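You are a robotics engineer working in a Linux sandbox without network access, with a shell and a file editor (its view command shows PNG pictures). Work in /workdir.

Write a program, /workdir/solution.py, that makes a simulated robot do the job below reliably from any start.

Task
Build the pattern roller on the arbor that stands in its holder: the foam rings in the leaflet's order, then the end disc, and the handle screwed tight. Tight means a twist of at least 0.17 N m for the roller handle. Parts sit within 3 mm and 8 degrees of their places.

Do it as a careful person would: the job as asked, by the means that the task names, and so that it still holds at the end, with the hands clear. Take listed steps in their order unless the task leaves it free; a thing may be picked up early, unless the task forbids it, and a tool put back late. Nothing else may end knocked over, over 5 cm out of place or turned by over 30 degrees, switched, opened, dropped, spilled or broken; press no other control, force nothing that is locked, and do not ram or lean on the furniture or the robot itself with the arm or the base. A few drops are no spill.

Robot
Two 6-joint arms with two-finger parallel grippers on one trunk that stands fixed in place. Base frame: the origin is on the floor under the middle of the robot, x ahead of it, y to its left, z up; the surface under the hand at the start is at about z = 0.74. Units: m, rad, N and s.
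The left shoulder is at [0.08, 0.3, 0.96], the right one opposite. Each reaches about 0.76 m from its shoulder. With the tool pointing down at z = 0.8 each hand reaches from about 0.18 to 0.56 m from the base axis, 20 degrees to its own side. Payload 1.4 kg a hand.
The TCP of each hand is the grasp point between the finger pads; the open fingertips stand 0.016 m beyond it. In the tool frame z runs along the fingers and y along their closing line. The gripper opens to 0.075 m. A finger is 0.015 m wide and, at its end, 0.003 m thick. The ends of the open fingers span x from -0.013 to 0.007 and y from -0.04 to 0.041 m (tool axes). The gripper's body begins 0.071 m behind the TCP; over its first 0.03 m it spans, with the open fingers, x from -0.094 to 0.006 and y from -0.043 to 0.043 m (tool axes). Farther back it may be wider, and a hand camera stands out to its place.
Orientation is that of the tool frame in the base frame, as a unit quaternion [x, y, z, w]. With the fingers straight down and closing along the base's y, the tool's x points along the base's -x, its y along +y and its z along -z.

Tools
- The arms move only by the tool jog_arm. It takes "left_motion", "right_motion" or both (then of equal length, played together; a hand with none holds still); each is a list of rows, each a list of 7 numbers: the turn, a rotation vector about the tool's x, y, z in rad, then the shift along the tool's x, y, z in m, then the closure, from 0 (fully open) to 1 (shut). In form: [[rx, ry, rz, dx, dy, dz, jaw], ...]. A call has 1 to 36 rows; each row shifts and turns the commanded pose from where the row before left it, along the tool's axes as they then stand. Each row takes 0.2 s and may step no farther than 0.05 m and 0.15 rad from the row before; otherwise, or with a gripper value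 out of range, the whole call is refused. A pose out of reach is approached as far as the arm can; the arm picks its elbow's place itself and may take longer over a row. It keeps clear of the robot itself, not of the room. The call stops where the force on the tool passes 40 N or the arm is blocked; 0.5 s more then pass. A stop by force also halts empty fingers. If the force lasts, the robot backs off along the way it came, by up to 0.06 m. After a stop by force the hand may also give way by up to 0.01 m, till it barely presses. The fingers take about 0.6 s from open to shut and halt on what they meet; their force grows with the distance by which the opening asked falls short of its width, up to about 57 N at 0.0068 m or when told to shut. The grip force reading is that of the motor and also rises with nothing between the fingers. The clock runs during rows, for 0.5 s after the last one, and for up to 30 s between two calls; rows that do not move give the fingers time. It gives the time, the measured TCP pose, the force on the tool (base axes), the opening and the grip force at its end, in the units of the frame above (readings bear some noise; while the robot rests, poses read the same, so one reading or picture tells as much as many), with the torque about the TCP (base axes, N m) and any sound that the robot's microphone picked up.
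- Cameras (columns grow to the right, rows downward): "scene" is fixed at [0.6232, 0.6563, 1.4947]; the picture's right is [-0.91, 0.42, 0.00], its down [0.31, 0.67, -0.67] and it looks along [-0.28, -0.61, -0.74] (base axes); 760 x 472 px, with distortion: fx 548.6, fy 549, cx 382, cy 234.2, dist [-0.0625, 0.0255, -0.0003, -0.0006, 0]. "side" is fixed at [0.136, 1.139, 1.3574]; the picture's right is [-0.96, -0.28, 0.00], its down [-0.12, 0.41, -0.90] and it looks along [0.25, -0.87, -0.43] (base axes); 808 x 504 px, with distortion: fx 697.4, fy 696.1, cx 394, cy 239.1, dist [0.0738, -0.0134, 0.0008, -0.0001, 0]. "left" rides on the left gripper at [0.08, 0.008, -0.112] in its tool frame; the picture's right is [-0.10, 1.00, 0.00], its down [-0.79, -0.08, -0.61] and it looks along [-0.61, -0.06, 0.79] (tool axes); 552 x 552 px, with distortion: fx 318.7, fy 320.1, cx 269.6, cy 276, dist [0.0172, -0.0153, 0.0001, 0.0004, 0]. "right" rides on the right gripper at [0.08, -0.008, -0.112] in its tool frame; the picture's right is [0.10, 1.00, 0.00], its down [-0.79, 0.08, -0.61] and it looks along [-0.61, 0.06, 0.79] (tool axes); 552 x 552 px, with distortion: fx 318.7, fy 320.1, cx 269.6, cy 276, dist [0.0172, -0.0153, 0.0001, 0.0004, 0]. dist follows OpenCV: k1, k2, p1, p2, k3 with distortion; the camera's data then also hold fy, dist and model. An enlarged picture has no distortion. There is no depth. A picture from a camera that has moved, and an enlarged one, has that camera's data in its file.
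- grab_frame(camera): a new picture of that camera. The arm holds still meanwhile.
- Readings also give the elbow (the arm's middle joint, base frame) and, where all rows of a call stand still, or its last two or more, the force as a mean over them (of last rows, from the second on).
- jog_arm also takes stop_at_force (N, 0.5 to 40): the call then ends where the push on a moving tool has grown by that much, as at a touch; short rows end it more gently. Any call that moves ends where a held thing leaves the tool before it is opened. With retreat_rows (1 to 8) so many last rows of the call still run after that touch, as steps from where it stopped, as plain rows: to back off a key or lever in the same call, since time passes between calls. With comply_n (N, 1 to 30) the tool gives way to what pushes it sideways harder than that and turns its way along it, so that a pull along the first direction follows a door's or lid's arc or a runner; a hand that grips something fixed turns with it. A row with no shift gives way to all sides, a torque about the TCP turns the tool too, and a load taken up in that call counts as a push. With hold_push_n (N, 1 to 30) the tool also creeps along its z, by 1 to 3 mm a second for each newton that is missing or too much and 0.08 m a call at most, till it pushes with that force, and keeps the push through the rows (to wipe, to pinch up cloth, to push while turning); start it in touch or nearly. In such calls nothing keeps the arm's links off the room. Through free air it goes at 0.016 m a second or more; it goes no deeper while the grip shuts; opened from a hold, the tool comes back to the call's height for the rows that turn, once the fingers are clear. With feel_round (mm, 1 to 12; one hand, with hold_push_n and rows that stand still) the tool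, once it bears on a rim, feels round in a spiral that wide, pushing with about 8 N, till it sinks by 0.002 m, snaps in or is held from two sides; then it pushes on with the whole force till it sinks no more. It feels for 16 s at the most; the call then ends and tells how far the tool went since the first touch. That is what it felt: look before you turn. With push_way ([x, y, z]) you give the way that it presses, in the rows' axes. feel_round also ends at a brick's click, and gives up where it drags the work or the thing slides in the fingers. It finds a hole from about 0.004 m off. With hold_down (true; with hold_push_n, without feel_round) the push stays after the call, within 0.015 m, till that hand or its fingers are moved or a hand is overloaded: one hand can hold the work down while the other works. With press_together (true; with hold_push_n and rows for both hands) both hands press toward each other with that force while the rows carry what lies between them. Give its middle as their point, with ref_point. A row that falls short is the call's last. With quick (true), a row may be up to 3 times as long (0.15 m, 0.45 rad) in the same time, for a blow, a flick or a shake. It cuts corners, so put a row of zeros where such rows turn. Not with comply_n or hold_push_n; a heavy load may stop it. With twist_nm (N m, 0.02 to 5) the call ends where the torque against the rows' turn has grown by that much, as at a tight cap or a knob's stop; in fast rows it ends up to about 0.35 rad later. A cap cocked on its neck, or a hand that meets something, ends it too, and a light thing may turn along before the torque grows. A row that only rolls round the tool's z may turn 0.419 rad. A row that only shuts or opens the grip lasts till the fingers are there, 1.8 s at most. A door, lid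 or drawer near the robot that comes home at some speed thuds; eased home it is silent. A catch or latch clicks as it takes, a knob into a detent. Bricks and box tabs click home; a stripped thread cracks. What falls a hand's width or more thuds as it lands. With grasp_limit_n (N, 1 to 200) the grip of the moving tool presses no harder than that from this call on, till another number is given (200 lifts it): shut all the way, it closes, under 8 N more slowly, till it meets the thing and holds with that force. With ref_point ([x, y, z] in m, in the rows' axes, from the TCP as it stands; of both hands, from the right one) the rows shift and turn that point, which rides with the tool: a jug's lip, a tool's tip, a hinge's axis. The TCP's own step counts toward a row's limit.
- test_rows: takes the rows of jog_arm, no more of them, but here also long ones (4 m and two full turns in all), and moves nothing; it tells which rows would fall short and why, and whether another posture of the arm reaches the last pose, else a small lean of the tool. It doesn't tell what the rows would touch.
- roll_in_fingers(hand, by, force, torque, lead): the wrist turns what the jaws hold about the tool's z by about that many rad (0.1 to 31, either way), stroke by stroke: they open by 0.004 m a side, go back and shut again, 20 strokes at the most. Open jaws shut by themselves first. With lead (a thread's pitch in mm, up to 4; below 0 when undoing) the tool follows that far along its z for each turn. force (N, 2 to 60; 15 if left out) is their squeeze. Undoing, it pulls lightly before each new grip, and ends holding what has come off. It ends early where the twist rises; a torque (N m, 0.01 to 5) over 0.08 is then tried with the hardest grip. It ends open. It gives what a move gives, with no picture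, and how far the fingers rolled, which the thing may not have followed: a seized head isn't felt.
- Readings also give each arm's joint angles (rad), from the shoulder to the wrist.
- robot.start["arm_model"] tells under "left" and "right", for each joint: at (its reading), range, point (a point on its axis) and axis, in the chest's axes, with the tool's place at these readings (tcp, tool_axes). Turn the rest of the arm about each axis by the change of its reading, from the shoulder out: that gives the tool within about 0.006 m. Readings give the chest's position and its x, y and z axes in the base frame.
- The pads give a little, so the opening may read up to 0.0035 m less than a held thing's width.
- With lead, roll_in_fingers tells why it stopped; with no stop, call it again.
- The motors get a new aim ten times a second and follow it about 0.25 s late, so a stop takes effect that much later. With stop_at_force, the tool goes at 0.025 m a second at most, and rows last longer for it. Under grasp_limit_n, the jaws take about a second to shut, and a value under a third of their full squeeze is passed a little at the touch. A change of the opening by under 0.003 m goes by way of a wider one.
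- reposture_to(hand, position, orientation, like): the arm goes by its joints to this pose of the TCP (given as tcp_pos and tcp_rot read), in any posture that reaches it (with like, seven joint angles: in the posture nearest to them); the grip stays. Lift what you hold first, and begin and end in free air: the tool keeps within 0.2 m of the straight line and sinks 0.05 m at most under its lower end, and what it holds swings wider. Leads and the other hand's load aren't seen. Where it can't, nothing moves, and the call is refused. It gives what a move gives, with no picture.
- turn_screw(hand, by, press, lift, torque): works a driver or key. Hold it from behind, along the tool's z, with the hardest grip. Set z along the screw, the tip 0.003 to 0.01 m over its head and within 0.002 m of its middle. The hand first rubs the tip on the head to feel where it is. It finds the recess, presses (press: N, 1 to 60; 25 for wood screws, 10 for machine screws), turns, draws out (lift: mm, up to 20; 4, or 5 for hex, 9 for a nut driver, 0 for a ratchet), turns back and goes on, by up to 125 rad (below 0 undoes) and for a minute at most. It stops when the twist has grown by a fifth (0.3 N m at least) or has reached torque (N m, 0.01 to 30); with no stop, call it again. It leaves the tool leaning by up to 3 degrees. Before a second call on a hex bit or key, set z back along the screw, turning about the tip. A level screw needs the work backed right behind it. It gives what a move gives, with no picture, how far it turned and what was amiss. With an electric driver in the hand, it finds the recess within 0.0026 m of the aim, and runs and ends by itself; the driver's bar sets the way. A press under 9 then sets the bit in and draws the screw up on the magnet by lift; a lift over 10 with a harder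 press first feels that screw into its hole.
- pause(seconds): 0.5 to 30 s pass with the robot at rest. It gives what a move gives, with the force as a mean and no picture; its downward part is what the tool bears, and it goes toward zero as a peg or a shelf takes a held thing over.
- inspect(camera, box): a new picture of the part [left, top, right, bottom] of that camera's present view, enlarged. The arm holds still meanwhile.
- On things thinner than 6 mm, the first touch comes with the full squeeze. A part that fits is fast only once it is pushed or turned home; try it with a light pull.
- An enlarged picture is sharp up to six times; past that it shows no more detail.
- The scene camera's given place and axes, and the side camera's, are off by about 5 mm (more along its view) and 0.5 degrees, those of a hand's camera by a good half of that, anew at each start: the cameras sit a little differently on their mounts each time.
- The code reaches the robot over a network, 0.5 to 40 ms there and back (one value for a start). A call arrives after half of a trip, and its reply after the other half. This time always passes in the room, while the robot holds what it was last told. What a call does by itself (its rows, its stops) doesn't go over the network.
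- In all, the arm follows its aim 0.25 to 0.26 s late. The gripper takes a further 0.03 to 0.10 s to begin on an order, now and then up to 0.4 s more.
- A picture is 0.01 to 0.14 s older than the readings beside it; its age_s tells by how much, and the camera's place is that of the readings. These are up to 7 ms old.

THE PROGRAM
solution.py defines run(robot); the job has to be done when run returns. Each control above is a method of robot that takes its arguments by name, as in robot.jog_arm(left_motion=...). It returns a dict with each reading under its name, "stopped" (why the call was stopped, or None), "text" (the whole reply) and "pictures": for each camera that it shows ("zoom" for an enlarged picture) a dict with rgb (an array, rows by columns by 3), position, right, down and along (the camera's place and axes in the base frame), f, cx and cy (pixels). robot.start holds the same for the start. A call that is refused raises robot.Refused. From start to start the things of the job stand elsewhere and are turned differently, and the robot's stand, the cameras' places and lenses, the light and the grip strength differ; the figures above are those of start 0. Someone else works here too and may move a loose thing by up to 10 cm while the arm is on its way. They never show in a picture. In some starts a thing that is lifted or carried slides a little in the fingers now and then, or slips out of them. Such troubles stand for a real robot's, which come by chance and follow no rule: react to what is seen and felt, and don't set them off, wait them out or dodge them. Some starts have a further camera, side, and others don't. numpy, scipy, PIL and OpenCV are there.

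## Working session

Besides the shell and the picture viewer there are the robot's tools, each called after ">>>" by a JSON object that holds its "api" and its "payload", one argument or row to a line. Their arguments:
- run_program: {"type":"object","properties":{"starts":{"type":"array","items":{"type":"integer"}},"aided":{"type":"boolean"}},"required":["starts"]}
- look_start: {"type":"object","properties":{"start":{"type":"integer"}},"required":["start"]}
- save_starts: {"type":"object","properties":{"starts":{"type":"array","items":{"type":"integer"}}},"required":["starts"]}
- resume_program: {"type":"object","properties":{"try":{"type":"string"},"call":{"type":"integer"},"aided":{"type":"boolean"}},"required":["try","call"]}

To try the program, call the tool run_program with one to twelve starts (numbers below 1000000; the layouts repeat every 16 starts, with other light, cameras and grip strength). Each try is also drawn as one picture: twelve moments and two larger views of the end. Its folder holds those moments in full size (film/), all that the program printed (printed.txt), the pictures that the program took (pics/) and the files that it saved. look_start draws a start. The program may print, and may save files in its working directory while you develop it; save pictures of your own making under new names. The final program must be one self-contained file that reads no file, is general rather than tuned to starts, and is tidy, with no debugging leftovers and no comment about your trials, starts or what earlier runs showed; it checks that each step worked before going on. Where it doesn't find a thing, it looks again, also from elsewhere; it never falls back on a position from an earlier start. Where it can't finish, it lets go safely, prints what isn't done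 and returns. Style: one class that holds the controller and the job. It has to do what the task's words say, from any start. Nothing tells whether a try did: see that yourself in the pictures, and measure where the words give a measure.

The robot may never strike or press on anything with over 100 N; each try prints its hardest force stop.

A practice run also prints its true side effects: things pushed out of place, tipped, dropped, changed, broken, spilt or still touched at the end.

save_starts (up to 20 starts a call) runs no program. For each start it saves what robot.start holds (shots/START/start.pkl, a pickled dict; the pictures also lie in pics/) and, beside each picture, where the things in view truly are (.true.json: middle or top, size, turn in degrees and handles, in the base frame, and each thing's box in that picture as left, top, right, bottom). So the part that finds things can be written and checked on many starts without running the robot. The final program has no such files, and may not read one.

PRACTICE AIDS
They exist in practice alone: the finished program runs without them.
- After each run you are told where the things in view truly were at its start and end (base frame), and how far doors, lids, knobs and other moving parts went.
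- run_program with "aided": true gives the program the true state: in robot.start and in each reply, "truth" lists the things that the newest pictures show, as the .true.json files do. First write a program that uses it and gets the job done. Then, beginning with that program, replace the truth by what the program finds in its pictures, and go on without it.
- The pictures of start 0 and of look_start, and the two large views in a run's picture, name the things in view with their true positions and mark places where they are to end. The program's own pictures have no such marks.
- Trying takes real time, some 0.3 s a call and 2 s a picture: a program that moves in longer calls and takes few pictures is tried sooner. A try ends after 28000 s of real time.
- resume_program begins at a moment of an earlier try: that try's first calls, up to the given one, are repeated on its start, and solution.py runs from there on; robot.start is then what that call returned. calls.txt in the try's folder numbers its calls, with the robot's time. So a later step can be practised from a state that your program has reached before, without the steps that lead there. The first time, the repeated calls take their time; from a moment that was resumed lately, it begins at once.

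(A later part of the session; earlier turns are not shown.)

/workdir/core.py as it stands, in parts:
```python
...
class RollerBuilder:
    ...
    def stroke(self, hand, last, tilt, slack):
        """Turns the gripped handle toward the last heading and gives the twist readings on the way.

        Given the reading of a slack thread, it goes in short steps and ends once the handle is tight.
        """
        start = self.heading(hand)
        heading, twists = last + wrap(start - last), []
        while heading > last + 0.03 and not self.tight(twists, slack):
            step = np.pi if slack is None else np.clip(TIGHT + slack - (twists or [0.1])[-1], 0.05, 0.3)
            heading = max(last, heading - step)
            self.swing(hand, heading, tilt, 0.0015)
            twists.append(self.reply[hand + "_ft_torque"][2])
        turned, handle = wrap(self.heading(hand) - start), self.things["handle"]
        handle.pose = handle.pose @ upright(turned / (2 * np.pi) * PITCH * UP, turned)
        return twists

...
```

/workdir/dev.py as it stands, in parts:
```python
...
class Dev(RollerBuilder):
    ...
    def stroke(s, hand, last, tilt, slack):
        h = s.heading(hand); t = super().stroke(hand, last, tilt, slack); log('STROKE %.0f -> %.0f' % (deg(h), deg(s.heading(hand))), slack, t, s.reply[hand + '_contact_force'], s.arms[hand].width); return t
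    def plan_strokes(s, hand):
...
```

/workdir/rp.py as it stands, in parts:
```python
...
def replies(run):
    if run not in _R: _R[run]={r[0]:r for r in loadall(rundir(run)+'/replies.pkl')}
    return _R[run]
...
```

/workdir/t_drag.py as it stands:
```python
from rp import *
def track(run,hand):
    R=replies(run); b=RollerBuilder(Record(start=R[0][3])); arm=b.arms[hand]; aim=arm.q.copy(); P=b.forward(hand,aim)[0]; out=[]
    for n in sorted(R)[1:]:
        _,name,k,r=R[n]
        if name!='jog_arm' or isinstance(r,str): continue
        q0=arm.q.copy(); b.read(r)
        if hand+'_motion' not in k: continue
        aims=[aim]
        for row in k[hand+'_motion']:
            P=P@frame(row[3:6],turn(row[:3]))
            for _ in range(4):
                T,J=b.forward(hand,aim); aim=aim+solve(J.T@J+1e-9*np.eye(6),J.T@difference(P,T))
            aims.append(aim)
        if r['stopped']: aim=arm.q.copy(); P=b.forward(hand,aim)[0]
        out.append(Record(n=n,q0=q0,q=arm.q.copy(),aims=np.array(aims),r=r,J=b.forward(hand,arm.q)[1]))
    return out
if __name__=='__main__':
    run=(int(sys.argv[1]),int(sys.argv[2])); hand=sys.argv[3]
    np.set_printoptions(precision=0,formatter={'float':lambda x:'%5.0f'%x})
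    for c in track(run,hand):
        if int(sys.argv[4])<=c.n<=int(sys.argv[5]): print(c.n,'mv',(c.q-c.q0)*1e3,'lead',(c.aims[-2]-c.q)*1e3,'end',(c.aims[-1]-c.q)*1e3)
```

```bash
cd /workdir && cat > /tmp/t.py <<'E'
from t_drag import *
np.set_printoptions(precision=0,formatter={'float':lambda x:'%6.1f'%x})
def tau(c,h):
    r=c.r; return -c.J.T@np.r_[r[h+'_ft_torque'],r[h+'_contact_force']]
for run,h in (((13,10),'left'),((13,13),'right'),((13,5),'left'),((13,14),'right'),((13,6),'right')):
    C=track(run,h); T=np.array([tau(c,h) for c in C]); L=np.array([c.aims[-1]-c.q for c in C])
    k=[np.polyfit(L[:,j],T[:,j],1) for j in range(6)]
    print(run,'kp',np.array(k)[:,0],'off',np.array([p[1]/p[0] for p in k])*1e3,'res',np.array([(T[:,j]-np.polyval(k[j],L[:,j])).std()/k[j][0] for j in range(6)])*1e3,'spread',L.std(0)*1e3)
C=track((13,7),'right')
for c in C[:16]: print(c.n,len(c.aims),'tau',tau(c,'right')/[80,80,80,10,10,10]*1e3,'mine',(c.aims[-1]-c.q)*1e3,'q',c.q)
print(replies((13,7))[15][3]['text'])
E
python3 - < /tmp/t.py
```

```text
(13, 10) kp [   8.9   16.1   72.2  -22.4    0.3    6.0] off [   5.3   -8.9    4.5    0.9  -39.0    2.3] res [  31.9   28.9   10.0  -24.0  356.7   10.9] spread [   1.4    3.5    4.0    4.3    3.6    6.6]
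(13, 13) kp [  56.0  -24.4   54.3   18.1    0.3   11.1] off [  -2.3   20.2   -4.0  -13.3   71.4   -3.4] res [   6.2  -28.3   19.6   49.1  336.5    8.6] spread [   1.9    7.0    7.7    6.1    2.5    2.7]
(13, 5) kp [  19.7  -33.7   46.5  -33.7    5.3    7.9] off [  -0.6   10.8   -5.5    4.3   -0.7   -0.2] res [  16.7  -19.2   21.9  -23.5   19.3   12.0] spread [   2.0    5.4    9.4    5.7    4.2    6.1]
(13, 14) kp [  21.2    8.3   23.2   -4.5    4.9    6.4] off [   1.4   13.9   10.0  -42.1    0.6    2.9] res [  15.3   75.2   42.4 -151.5   19.9   14.6] spread [   2.6    6.2    9.1    8.1    4.2    7.7]
(13, 6) kp [ -11.4  -11.9   47.8  -23.6    3.3    9.3] off [  -1.0   32.9   -5.9    5.4   -0.2    2.4] res [ -28.1  -55.0   22.4  -33.9   31.1   10.5] spread [   2.9    6.9    8.0    6.2    4.0    7.0]
1 24 tau [  -0.4    0.5    3.5   21.8  -12.4   11.3] mine [  -3.7   -0.7    1.8   -4.6  -23.8    5.0] q [  -1.5   -0.6    2.3    1.0    1.6   -0.0]
9 28 tau [   4.4    0.2    1.3    5.9  -11.1    9.3] mine [   2.8   -3.3   -5.4    3.0   18.3   -3.3] q [   0.6    0.1    1.4    1.3    1.6    0.0]
11 14 tau [   6.0   -7.8  -12.5  -54.5  -11.9    7.0] mine [   1.7   -2.6   -7.4   -2.5    7.7    0.4] q [   0.8    0.3    1.5    1.0    1.9    0.8]
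13 21 tau [  -3.0    4.3    1.7  -11.2   13.4   -7.9] mine [  -3.2    0.8   -4.6   -0.7   -6.9   -5.6] q [   0.2    0.1    1.8    0.8    1.1   -0.8]
15 34 tau [  -2.3   -3.1   -8.7  -28.6   17.3   -5.6] mine [ -14.9   -1.8   -1.0    0.5    8.7    4.9] q [  -1.5   -0.6    2.3    1.0    1.6   -0.0]
16 37 tau [  -1.3  -23.8  -45.6 -274.6    8.0    8.6] mine [ -22.7   25.7  -32.6  -28.3   13.8    5.4] q [   1.0    0.7    1.3    0.7    1.6    0.0]
17 11 tau [   0.2   10.5   16.7   92.7    1.0   -5.9] mine [ -29.8    5.7  -12.1    4.2   -4.7  -10.6] q [   1.0    0.9    1.1    0.7    1.6    0.0]
19 11 tau [  -2.1   -5.7    0.3   21.8    4.3    6.3] mine [ -21.8   -0.2  -10.3   -3.0   -2.1    7.9] q [   1.0    1.0    1.2    0.6    1.6   -0.0]
21 7 tau [   4.1    0.7    4.6   30.1  -11.9    2.4] mine [ -20.4    2.1  -16.1    1.4   -3.7    1.6] q [   1.0    1.0    1.2    0.5    1.6    0.0]
22 7 tau [  -0.9    1.0    6.6   45.0    0.7    3.2] mine [ -20.4    1.9   -7.1   -0.8   -3.8    1.6] q [   1.0    1.0    1.2    0.5    1.6    0.0]
23 7 tau [  -0.9   -0.6    2.4   17.7    3.8   -2.4] mine [ -19.1    0.8   -7.2    0.0   -1.7    1.7] q [   1.0    1.0    1.2    0.5    1.6   -0.0]
24 7 tau [  -1.7   -8.3   -6.2  -18.5    3.6    0.2] mine [ -19.1    0.7   -7.1    0.1   -2.9    1.6] q [   1.0    1.0    1.2    0.5    1.6    0.0]
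25 7 tau [   1.7   -0.7   -0.2   -0.7   -3.4    0.7] mine [ -17.9    0.5   -7.2   -0.1    2.6    1.7] q [   1.0    1.0    1.2    0.5    1.6   -0.0]
26 7 tau [  -5.0   -3.4    0.3   12.6   12.8   -1.5] mine [ -20.5    0.4   -7.1    0.1   -0.7    1.7] q [   1.0    1.0    1.2    0.5    1.6   -0.0]
27 7 tau [   2.7   -3.2    0.4   14.1   -5.3    3.2] mine [ -19.8   -0.3   -7.0    0.0    1.9    1.5] q [   1.0    1.0    1.2    0.5    1.6   -0.0]
28 7 tau [   3.5    2.9    3.7   17.2   -7.3    4.8] mine [ -19.5    0.4   -7.2    0.2    0.8    1.5] q [   1.0    1.0    1.2    0.5    1.6    0.0]
t: 63.5
left_tcp_pos: [0.267, 0.4734, 0.9958]
left_tcp_rot: [-0.335, 0.922, 0.067, 0.182]
left_contact_force: [-1.0, 0.7, 0.6]
left_ft_torque: [-0.01, 0.0, 0.01]
left_gripper_width: 0.0749
left_grip_force: 0.0
left_joint angles: [-0.696, -0.201, 0.0, 1.948, 1.004, 1.574, 0.0]
left_elbow: [0.035, 0.279, 1.219]
right_tcp_pos: [0.0762, -0.4742, 0.9558]
right_tcp_rot: [0.66, 0.725, -0.13, 0.148]
right_contact_force: [1.0, 1.0, -1.7]
right_ft_torque: [-0.02, 0.0, -0.01]
right_gripper_width: 0.0749
right_grip_force: 0.0
right_joint angles: [-1.485, -0.599, 0.0, 2.346, 0.998, 1.56, -0.005]
right_elbow: [0.049, -0.172, 1.1781]
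right joints allow a turn about the tool's z of: [2.094, -2.094]
chest position: [-0.0001, 0.0, 0.96]
chest axes: [[1.0, 0.0, 0.0], [0.0, 1.0, 0.0], [0.0, 0.0, 1.0]]
```

```bash
cd /workdir && ls && wc -l src/*.py && cat src/a_head.py src/b_est.py
```

```text
__pycache__
build.py
cal1.py
cal2.py
cal3.py
col1.py
core.py
dev.py
draw.py
geo1.py
kin.py
lg
mont.py
pics
pnp0.py
rp.py
runs
shots
solution.py
src
src_v1
start0
sub.py
summ.py
t1.py
t2.py
t_drag.py
t_fing.py
t_geo.py
t_lag.py
t_lag2.py
t_scene.py
tmp
vis.py
x1.py
x2.py
x3.py
xlib.py
  192 src/a_head.py
  166 src/b_est.py
  294 src/c_see.py
  266 src/d_move.py
   90 src/e_survey.py
  144 src/f_job.py
  189 src/g_mount.py
   73 src/h_run.py
 1414 total
"""Builds the pattern roller: seven foam rings, the end disc and the handle, screwed tight.

One Kalman filter holds the errors of the arms and cameras and the pose of every part. It is fed by
fitting the parts' edges to pictures. Poses are 4 x 4 matrices; a small change of a pose is six
numbers, the turn and then the shift. A part's frame lies in the middle of its underside.
"""
import functools
import itertools
from types import SimpleNamespace as Record

import cv2
import numpy as np
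from numpy.linalg import inv, norm, solve
from scipy.spatial import ConvexHull
from scipy.spatial.transform import Rotation

HANDS = ("left", "right")
JOINTS = [0, 1, 3, 4, 5, 6]
UP = np.array([0.0, 0.0, 1.0])
TABLE = 0.74

LEAFLET = ("dotted", "ribbed", "diamond", "striped", "diamond", "ribbed", "dotted")
ORDER = (*LEAFLET, "disc", "handle")
HUES = {"dotted": (189, 24, 0.35), "ribbed": (46, 13, 0.58), "diamond": (335, 23, 0.35), "striped": (269, 33, 0.27)}
RING_HEIGHT, DISC_HEIGHT, HANDLE_HEIGHT = 0.016, 0.010, 0.060
FLANGE, SHAFT_TOP, STUD_TOP = 0.071, 0.182, 0.208
PITCH = 0.00125
POSTS = {"ring": [(0.024, RING_HEIGHT)], "disc": [(0.02, DISC_HEIGHT)], "handle": [(0.014, HANDLE_HEIGHT)],
         "holder": [(0.05, 0.007), (0.026, FLANGE)], "arbor": [(0.01, STUD_TOP)]}
ARBOR_PLAY = np.array([0.004, 0.004, 0.012, 0.0003, 0.0003, 0.0002])
CLUTTER_HEIGHT = 0.06

PLATFORM = np.array([[0.0, 0.0, 0.865], [0.185, 0.46, 0.032]])
DRAG = np.array([[0.007, 0.029, 0.015, 0.023, 0.015, 0.015], [-0.007, -0.033, -0.024, -0.022, -0.015, -0.015]])
SCATTER = np.array([0.0015, 0.002, 0.005, 0.003, 0.0015, 0.003])
SLACK = np.array([0.002, 0.0015, 0.0015, 0.0025, 0.003, 0.0035])
SLACK_TRAVEL = np.array([0.02, 0.3, 0.3, 0.3, 0.03, 0.03])
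STRETCH = np.array([-9, -9, 0.42, -9, -9, -9])
FINGER_CORNER = np.array([0.0056, 0, 0.016])
FINGER_BALLS = np.array([[x, r, z, r + 0.001] for z, back, r in (
    (0.014, -0.007, 0.002), (0.004, -0.016, 0.003), (-0.008, -0.027, 0.004), (-0.022, -0.04, 0.006),
    (-0.04, -0.056, 0.01), (-0.058, -0.08, 0.014)) for x in np.linspace(back + r, 0.006 - r, 4)])

TILTS = (10, 15, 20, 25, 30, 34, 38, 41, 44, 47, 50, 53)
GRIP_HEIGHT = {"disc": 0.002, "handle": 0.018}
OPENING = {"disc": 0.06, "handle": 0.048}
HOVER = 0.06
PALM_DEPTH = 0.075
DETOUR = 1.5
CREEP = np.array([0.006, 0.02, 0.006, 0.0007, 0.0001, 0.0007])
GENTLE, FIRM = 20, 42
TIGHT = 0.33

CELL = 0.004
GRID = np.stack(np.meshgrid(np.arange(0.05, 0.9, CELL), np.arange(-0.9, 0.9, CELL), [TABLE], indexing="ij"), -1)[:, :, 0]


def turn(vector):
    return Rotation.from_rotvec(vector).as_matrix()


def frame(position=(0, 0, 0), rotation=np.eye(3)):
    position = np.asarray(position, float)
    pose = np.zeros(np.broadcast_shapes(position.shape[:-1], rotation.shape[:-2]) + (4, 4))
    pose[..., :3, :3], pose[..., :3, 3], pose[..., 3, 3] = rotation, position, 1
    return pose


def upright(position, yaw):
    return frame(position, turn(np.multiply.outer(yaw, UP)))


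def nudge(pose, change):
    return frame(pose[..., :3, 3] + change[..., 3:], turn(change[..., :3]) @ pose[..., :3, :3])


def shifted(pose, shift):
    return frame(pose[..., :3, 3] + shift, pose[..., :3, :3])


def difference(pose, base):
    """The change that nudges base into pose."""
    rotation = pose[..., :3, :3] @ np.swapaxes(base[..., :3, :3], -1, -2)
    return np.concatenate([Rotation.from_matrix(rotation).as_rotvec(), pose[..., :3, 3] - base[..., :3, 3]], -1)


def carry(pose, points):
    return points @ np.swapaxes(pose[..., :3, :3], -1, -2) + pose[..., None, :3, 3]


def unit(vectors):
    return vectors / np.maximum(norm(vectors, axis=-1, keepdims=True), 1e-12)


def wrap(angle, period=2 * np.pi):
    return (angle + period / 2) % period - period / 2


def yaw_of(pose):
    return np.arctan2(pose[..., 1, 0], pose[..., 0, 0])


def attitude(heading, tilt):
    """The tool's axes with the closing line level and the fingers tilted from straight down toward the heading."""
    return turn(np.multiply.outer(heading, UP)) @ turn(np.multiply.outer(np.pi - tilt, [0, 1, 0]))


def sweep(swings):
    """All pairs of these swings (in degrees) and the tilts, in rad."""
    return (np.radians(grid).ravel() for grid in np.meshgrid(swings, TILTS, indexing="ij"))


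def worst(costs, before, after):
    """The highest cost from so many rows before each row to so many after it."""
    return np.max([np.roll(costs, by, 0) for by in range(-after, before + 1)], 0)


def closure(width):
    return float(np.clip(1 - width / 0.075, 0, 1))


def lathe(sides, *profile, phase=0.0):
    """Corners of regular polygons round z, one for each (half width, height) of the profile."""
    angles = (np.arange(sides) + 0.5) * 2 * np.pi / sides + phase
    grow = 1 / np.cos(np.pi / sides) if sides < 12 else 1.001
    return np.array([[r * grow * np.cos(a), r * grow * np.sin(a), z] for r, z in profile for a in angles])


def edge_samples(start, end, face_a, face_b):
    """Rows of point, direction and the normals of the two faces, about one for each millimetre."""
    count = max(1, round(norm(end - start) / 0.001))
    return [np.r_[start + (end - start) * (i + 0.5) / count, unit(end - start), face_a, face_b] for i in range(count)]


def shape(solids, hole=None, core=(), keep=None):
    """A model made of convex solids. core: points that show its colour; keep: picks the edges to use."""
    planes, balls, rows = [], [], []
    for corners in solids:
        hull = ConvexHull(corners)
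        planes.append(np.unique(hull.equations.round(7), axis=0))
        balls.append(np.r_[corners.mean(0), norm(corners - corners.mean(0), axis=1).max()])
        for a, k in np.ndindex(hull.neighbors.shape):
            b = hull.neighbors[a, k]
            if a < b and hull.equations[a, :3] @ hull.equations[b, :3] < 0.9999:
                ends = corners[np.delete(hull.simplices[a], k)]
                rows += edge_samples(*ends, hull.equations[a, :3], hull.equations[b, :3])
    for rim, face in hole or ():
        for start, end in zip(rim, np.roll(rim, 1, 0)):
            rows += edge_samples(start, end, face, face / 2)
    rows = np.array(rows)
    return Record(planes=planes, balls=np.array(balls), edges=rows[keep(rows)] if keep else rows,
                  core=np.array(core, float).reshape(-1, 3))


def ring_shape(pattern=()):
    """Of a ring, the edges that run round it or round its hole are used."""
    def keep(rows):
        return (norm(rows[:, :2], axis=1) < 0.015) | (abs(np.cross(unit(rows[:, :3] * [1, 1, 0]), rows[:, 3:6])[:, 2]) > 0.9)

    return shape([lathe(48, (0.0225, 0), (0.0225, RING_HEIGHT)), *pattern],
                 [(lathe(4, (0.00735, RING_HEIGHT)), UP), (lathe(4, (0.00735, 0)), -UP)], lathe(16, (0.018, 0.011)), keep)


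def part_shapes():
    rib = np.array(list(itertools.product((0.022, 0.024), (-0.0015, 0.0015), (0.001, RING_HEIGHT - 0.001))))
    return {
        **dict.fromkeys(("dotted", "diamond"), ring_shape()),
        "ribbed": ring_shape(rib @ turn(angle * UP) for angle in np.radians(range(0, 360, 15))),
        "striped": ring_shape(lathe(48, (0.024, z), (0.024, z + 0.003)) for z in (0.0015, 0.0065, 0.0115)),
        "disc": shape([lathe(48, (0.02, 0), (0.02, DISC_HEIGHT))],
                      [(lathe(36, (0.0045, DISC_HEIGHT)), UP), (lathe(36, (0.0045, 0)), -UP)],
                      lathe(16, (0.015, 0.006))),
        "handle": shape([lathe(6, (0.01, 0), (0.012, 0.002), (0.012, 0.058), (0.01, HANDLE_HEIGHT))],
                        [(lathe(36, (0.004, 0)), -UP)], lathe(6, (0.007, 0.008), (0.007, 0.03), (0.007, 0.052))),
        "holder": shape([lathe(4, (0.04, 0), (0.04, 0.006)), lathe(6, (0.0222, 0.006), (0.0222, 0.048)),
                         lathe(6, (0.012, 0.048), (0.012, 0.066)), lathe(48, (0.02, 0.066), (0.02, FLANGE))],
                        core=np.r_[lathe(4, (0.026, 0.006)), lathe(12, (0.035, 0.006))]),
        "arbor": shape([lathe(4, (0.007, FLANGE), (0.007, SHAFT_TOP - 0.003), (0.004, SHAFT_TOP)),
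                        lathe(24, (0.00395, SHAFT_TOP), (0.00395, STUD_TOP - 0.0015), (0.003, STUD_TOP))]),
    }


@functools.cache
def finger_shape(width):
    """Both fingers at this opening, in the tool's frame. The outline of their tips serves as edges."""
    cuts = [np.array([[x, width / 2 + y, z] for x in (back, 0.0056) for y in (inner, outer)])
            for z, back, inner, outer in ((0.0159, -0.0057, 0.0004, 0.0033), (-0.013, -0.031, 0.001, 0.0085),
                                          (-0.068, -0.08, 0.003, 0.032))]
    return shape([np.r_[cuts[i], cuts[i + 1]] * [1, side, 1] for i in (0, 1) for side in (-1, 1)],
                 keep=lambda rows: (rows[:, 2] > -0.012) & ((rows[:, 0] < 0.0055) | (abs(rows[:, 1]) > width / 2 + 0.0012)))


class RollerBuilder:
    """The controller and the job."""

    def __init__(self, robot):
        self.robot = robot
        self.random = np.random.default_rng(0)
        self.shapes = part_shapes()
        self.x, self.cov, self.slots = np.zeros(0), np.zeros((0, 0)), {}
        self.things, self.arms = {}, {}
        self.lenses = {name: self.lens(picture) for name, picture in robot.start["pictures"].items()}
        self.fixed_cameras = [name for name in ("scene", "side") if name in self.lenses]
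        for name in self.fixed_cameras:
            self.add_state(name, [0.012] * 3 + [0.008] * 3)
        for hand in HANDS:
            self.add_arm(hand)
        for name in ("holder", "arbor", "disc", "handle"):
            self.add_thing(name, name, self.shapes[name])
        self.rings = [f"{kind} ring {LEAFLET[:i].count(kind) + 1}" for i, kind in enumerate(LEAFLET)]
        for name, kind in zip(self.rings, LEAFLET):
            self.add_thing(name, kind, self.shapes[kind])
        self.parts, self.stack = self.rings + ["disc", "handle"], []
        self.bare, self.room = np.zeros(GRID.shape[:2], np.uint8), np.zeros(GRID.shape[:2])
        self.reply = robot.start

    # ----- what is known: the filter -----

    def add_state(self, name, spread):
        self.slots[name] = np.arange(len(self.x), len(self.x) + len(spread))
        self.x = np.r_[self.x, np.zeros(len(spread))]
        self.cov = np.diag(np.r_[np.diag(self.cov), np.square(spread)])

    def add_thing(self, name, kind, model, parent=None, pose=None):
        self.things[name] = Record(kind=kind, shape=model, parent=parent, pose=pose, moves=0)
        self.add_state(name, np.zeros(6))

    def add_arm(self, hand):
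        start = self.robot.start
        model = start["arm_model"][hand]
        chest = frame(start["chest position"], np.array(start["chest axes"], float).T)
        tool = chest @ frame(model["tcp"], Rotation.from_matrix(np.array(model["tool_axes"]).T).as_matrix())
        angles = np.array(model["at"])[JOINTS]
        self.arms[hand] = Record(
            zero=angles, limits=np.array(model["range"])[JOINTS], tool=tool,
            points=carry(chest, np.array(model["point"])[JOINTS]),
            axes=unit(np.array(model["axis"])[JOINTS] @ chest[:3, :3].T),
            mount=inv(tool) @ self.lenses[hand].pose, q=angles, aim=angles, jaw=0.0,
            width=start[hand + "_gripper_width"], held=None, drag=DRAG.copy(), rest=None)
        self.add_state(hand + " offsets", [0.015, 0.03, 0.03, 0.05, 0.05, 0.05])
        self.add_state(hand + " sag", [0, 0.04, 0.04, 0.03, 0.03, 0])
        self.add_state(hand + " slack", SLACK)
        self.add_state(hand + " base", [0.01] * 3 + [0.012] * 3)
        self.add_state(hand + " eye", [0.007] * 3 + [0.004] * 3)
        self.add_thing(hand + " fingers", "fingers", finger_shape(0.075), hand, np.eye(4))
        self.arms[hand].body = self.body_of(self.arms[hand])

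    def links(self, hand, q):
        """For joint angles (or many sets of them): how each link has moved since the start."""
        arm = self.arms[hand]
        q = np.asarray(q)
        rotations = turn(((q - arm.zero)[..., None] * arm.axes).reshape(-1, 3)).reshape(q.shape + (3, 3))
        steps = frame(arm.points - (rotations @ arm.points[..., None])[..., 0], rotations)
        for joint in range(1, 6):
            steps[..., joint, :, :] = steps[..., joint - 1, :, :] @ steps[..., joint, :, :]
        return steps

    def forward(self, hand, q):
        """The tool's pose as the motors reckon it, and its change per joint angle."""
        arm, links = self.arms[hand], self.links(hand, q)
        tool = links[..., 5, :, :] @ arm.tool
        axes = (links[..., :3, :3] @ arm.axes[..., None])[..., 0]
        points = (links[..., :3, :3] @ arm.points[..., None])[..., 0] + links[..., :3, 3]
        return tool, np.swapaxes(np.concatenate([axes, np.cross(axes, tool[..., None, :3, 3] - points)], -1), -1, -2)

    def tool(self, hand, q=None, x=None):
        """The tool's true pose at the joint readings q."""
        q = self.arms[hand].q if q is None else q
        x = self.x if x is None else x
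        offsets, sag, slack, base = (x[..., self.slots[f"{hand} {name}"]] for name in ("offsets", "sag", "slack", "base"))
        levers = self.forward(hand, q)[1][..., 5, :]
        foot = frame(self.arms[hand].points[0])
        return nudge(foot, base) @ inv(foot) @ self.forward(hand, q + offsets + slack + sag * levers)[0]

    def pose(self, name, x=None):
        x = self.x if x is None else x
        if name is None:
            return np.eye(4)
        if name in HANDS:
            return self.tool(name, x=x)
        thing = self.things[name]
        return self.pose(thing.parent, x) @ nudge(thing.pose, x[..., self.slots[name]])

    def relative(self, name, base, x=None):
        return inv(self.pose(base, x)) @ self.pose(name, x)

    def eye(self, camera, x=None):
        x = self.x if x is None else x
        if camera in HANDS:
            return self.tool(camera, x=x) @ nudge(self.arms[camera].mount, x[..., self.slots[camera + " eye"]])
        return nudge(self.lenses[camera].pose, x[..., self.slots[camera]])

    def linearise(self, function, x=None):
        """A pose that depends on the state, and its change per state variable."""
        x = self.x if x is None else x
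        poses = function(x + 1e-6 * np.eye(len(x) + 1, len(x), -1))
        return poses[0], difference(poses[1:], poses[0]).T / 1e-6

    def doubt(self, name, base):
        slope = self.linearise(lambda x: self.relative(name, base, x))[1]
        return np.sqrt(np.abs(np.diag(slope @ self.cov @ slope.T)))

    def correct(self, function, seen, weight, pull=np.zeros(6)):
        """Kalman update: the pose function(x) was seen as given, with this information matrix."""
        x = self.x
        for _ in range(3):
            pose, slope = self.linearise(function, x)
            gain = self.cov @ slope.T @ inv(np.eye(6) + weight @ slope @ self.cov @ slope.T)
            x = self.x + gain @ (weight @ (difference(seen, pose) + slope @ (x - self.x)) + pull)
        cov = self.cov - gain @ weight @ slope @ self.cov
        self.x, self.cov = x, (cov + cov.T) / 2

    def loosen(self, name, spread):
        slot = self.slots[name]
        self.cov[slot, slot] += np.square(spread)

    def assume(self, name, parent, pose, spread=np.zeros(6)):
        """Drops what was known of a thing and takes it to be at this pose (None: unknown)."""
        thing, slot = self.things[name], self.slots[name]
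        thing.parent, thing.pose = parent, pose
        self.x[slot], self.cov[slot], self.cov[:, slot] = 0, 0, 0
        self.loosen(name, spread)

    def hand_over(self, name, parent):
        """From now on the thing moves with this parent."""
        pose, slope = self.linearise(lambda x: self.relative(name, parent, x))
        change = np.eye(len(self.x))
        change[self.slots[name]] = slope
        cov = change @ self.cov @ change.T
        self.assume(name, parent, pose)
        self.cov = cov

    def known(self):
        return [name for name, thing in self.things.items() if thing.pose is not None]

    @staticmethod
    def body_of(arm):
        """Balls that cover the arm at its start: the link of each, its middle and its radius."""
        shoulder, elbow, wrist = arm.points[1:4]
        bend = elbow + 0.25 * (wrist - elbow) + 0.04 * unit(np.cross(wrist - elbow, arm.axes[2]))
        rows = [[1, *point, 0.04] for point in np.linspace(shoulder, elbow, 8)]
        rows += [[2, *point, 0.04] for point in np.r_[[elbow], np.linspace(bend, wrist, 7)]]
        rows += [[3, *point, 0.04] for point in (arm.points[4] - 0.015 * arm.tool[:3, 0], (wrist + arm.points[4]) / 2)]
        hand = [[-0.044, 0, z, 0.034] for z in (-0.185, -0.15, -0.115)]
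        hand += [[x, y, -0.08, 0.017] for x in np.linspace(-0.08, -0.008, 4) for y in np.linspace(-0.05, 0.05, 5)]
        hand += [[x, arm.mount[1, 3], -0.122, 0.009] for x in np.linspace(-0.005, 0.065, 6)]
        hand += [[0.088, arm.mount[1, 3], -0.122, 0.018]]
        hand = np.array(hand)
        return np.r_[rows, np.c_[np.full(len(hand), 5), carry(arm.tool, hand[:, :3]), hand[:, 3]]]

    def body(self, hand, q):
        """The middles of the arm's balls at the joint readings q."""
        arm = self.arms[hand]
        links = self.links(hand, q)
        links[..., 5, :, :] = self.tool(hand, q) @ inv(arm.tool)
        links = links[..., arm.body[:, 0].astype(int), :, :]
        return (links[..., :3, :3] @ arm.body[:, 1:4, None])[..., 0] + links[..., :3, 3]
```

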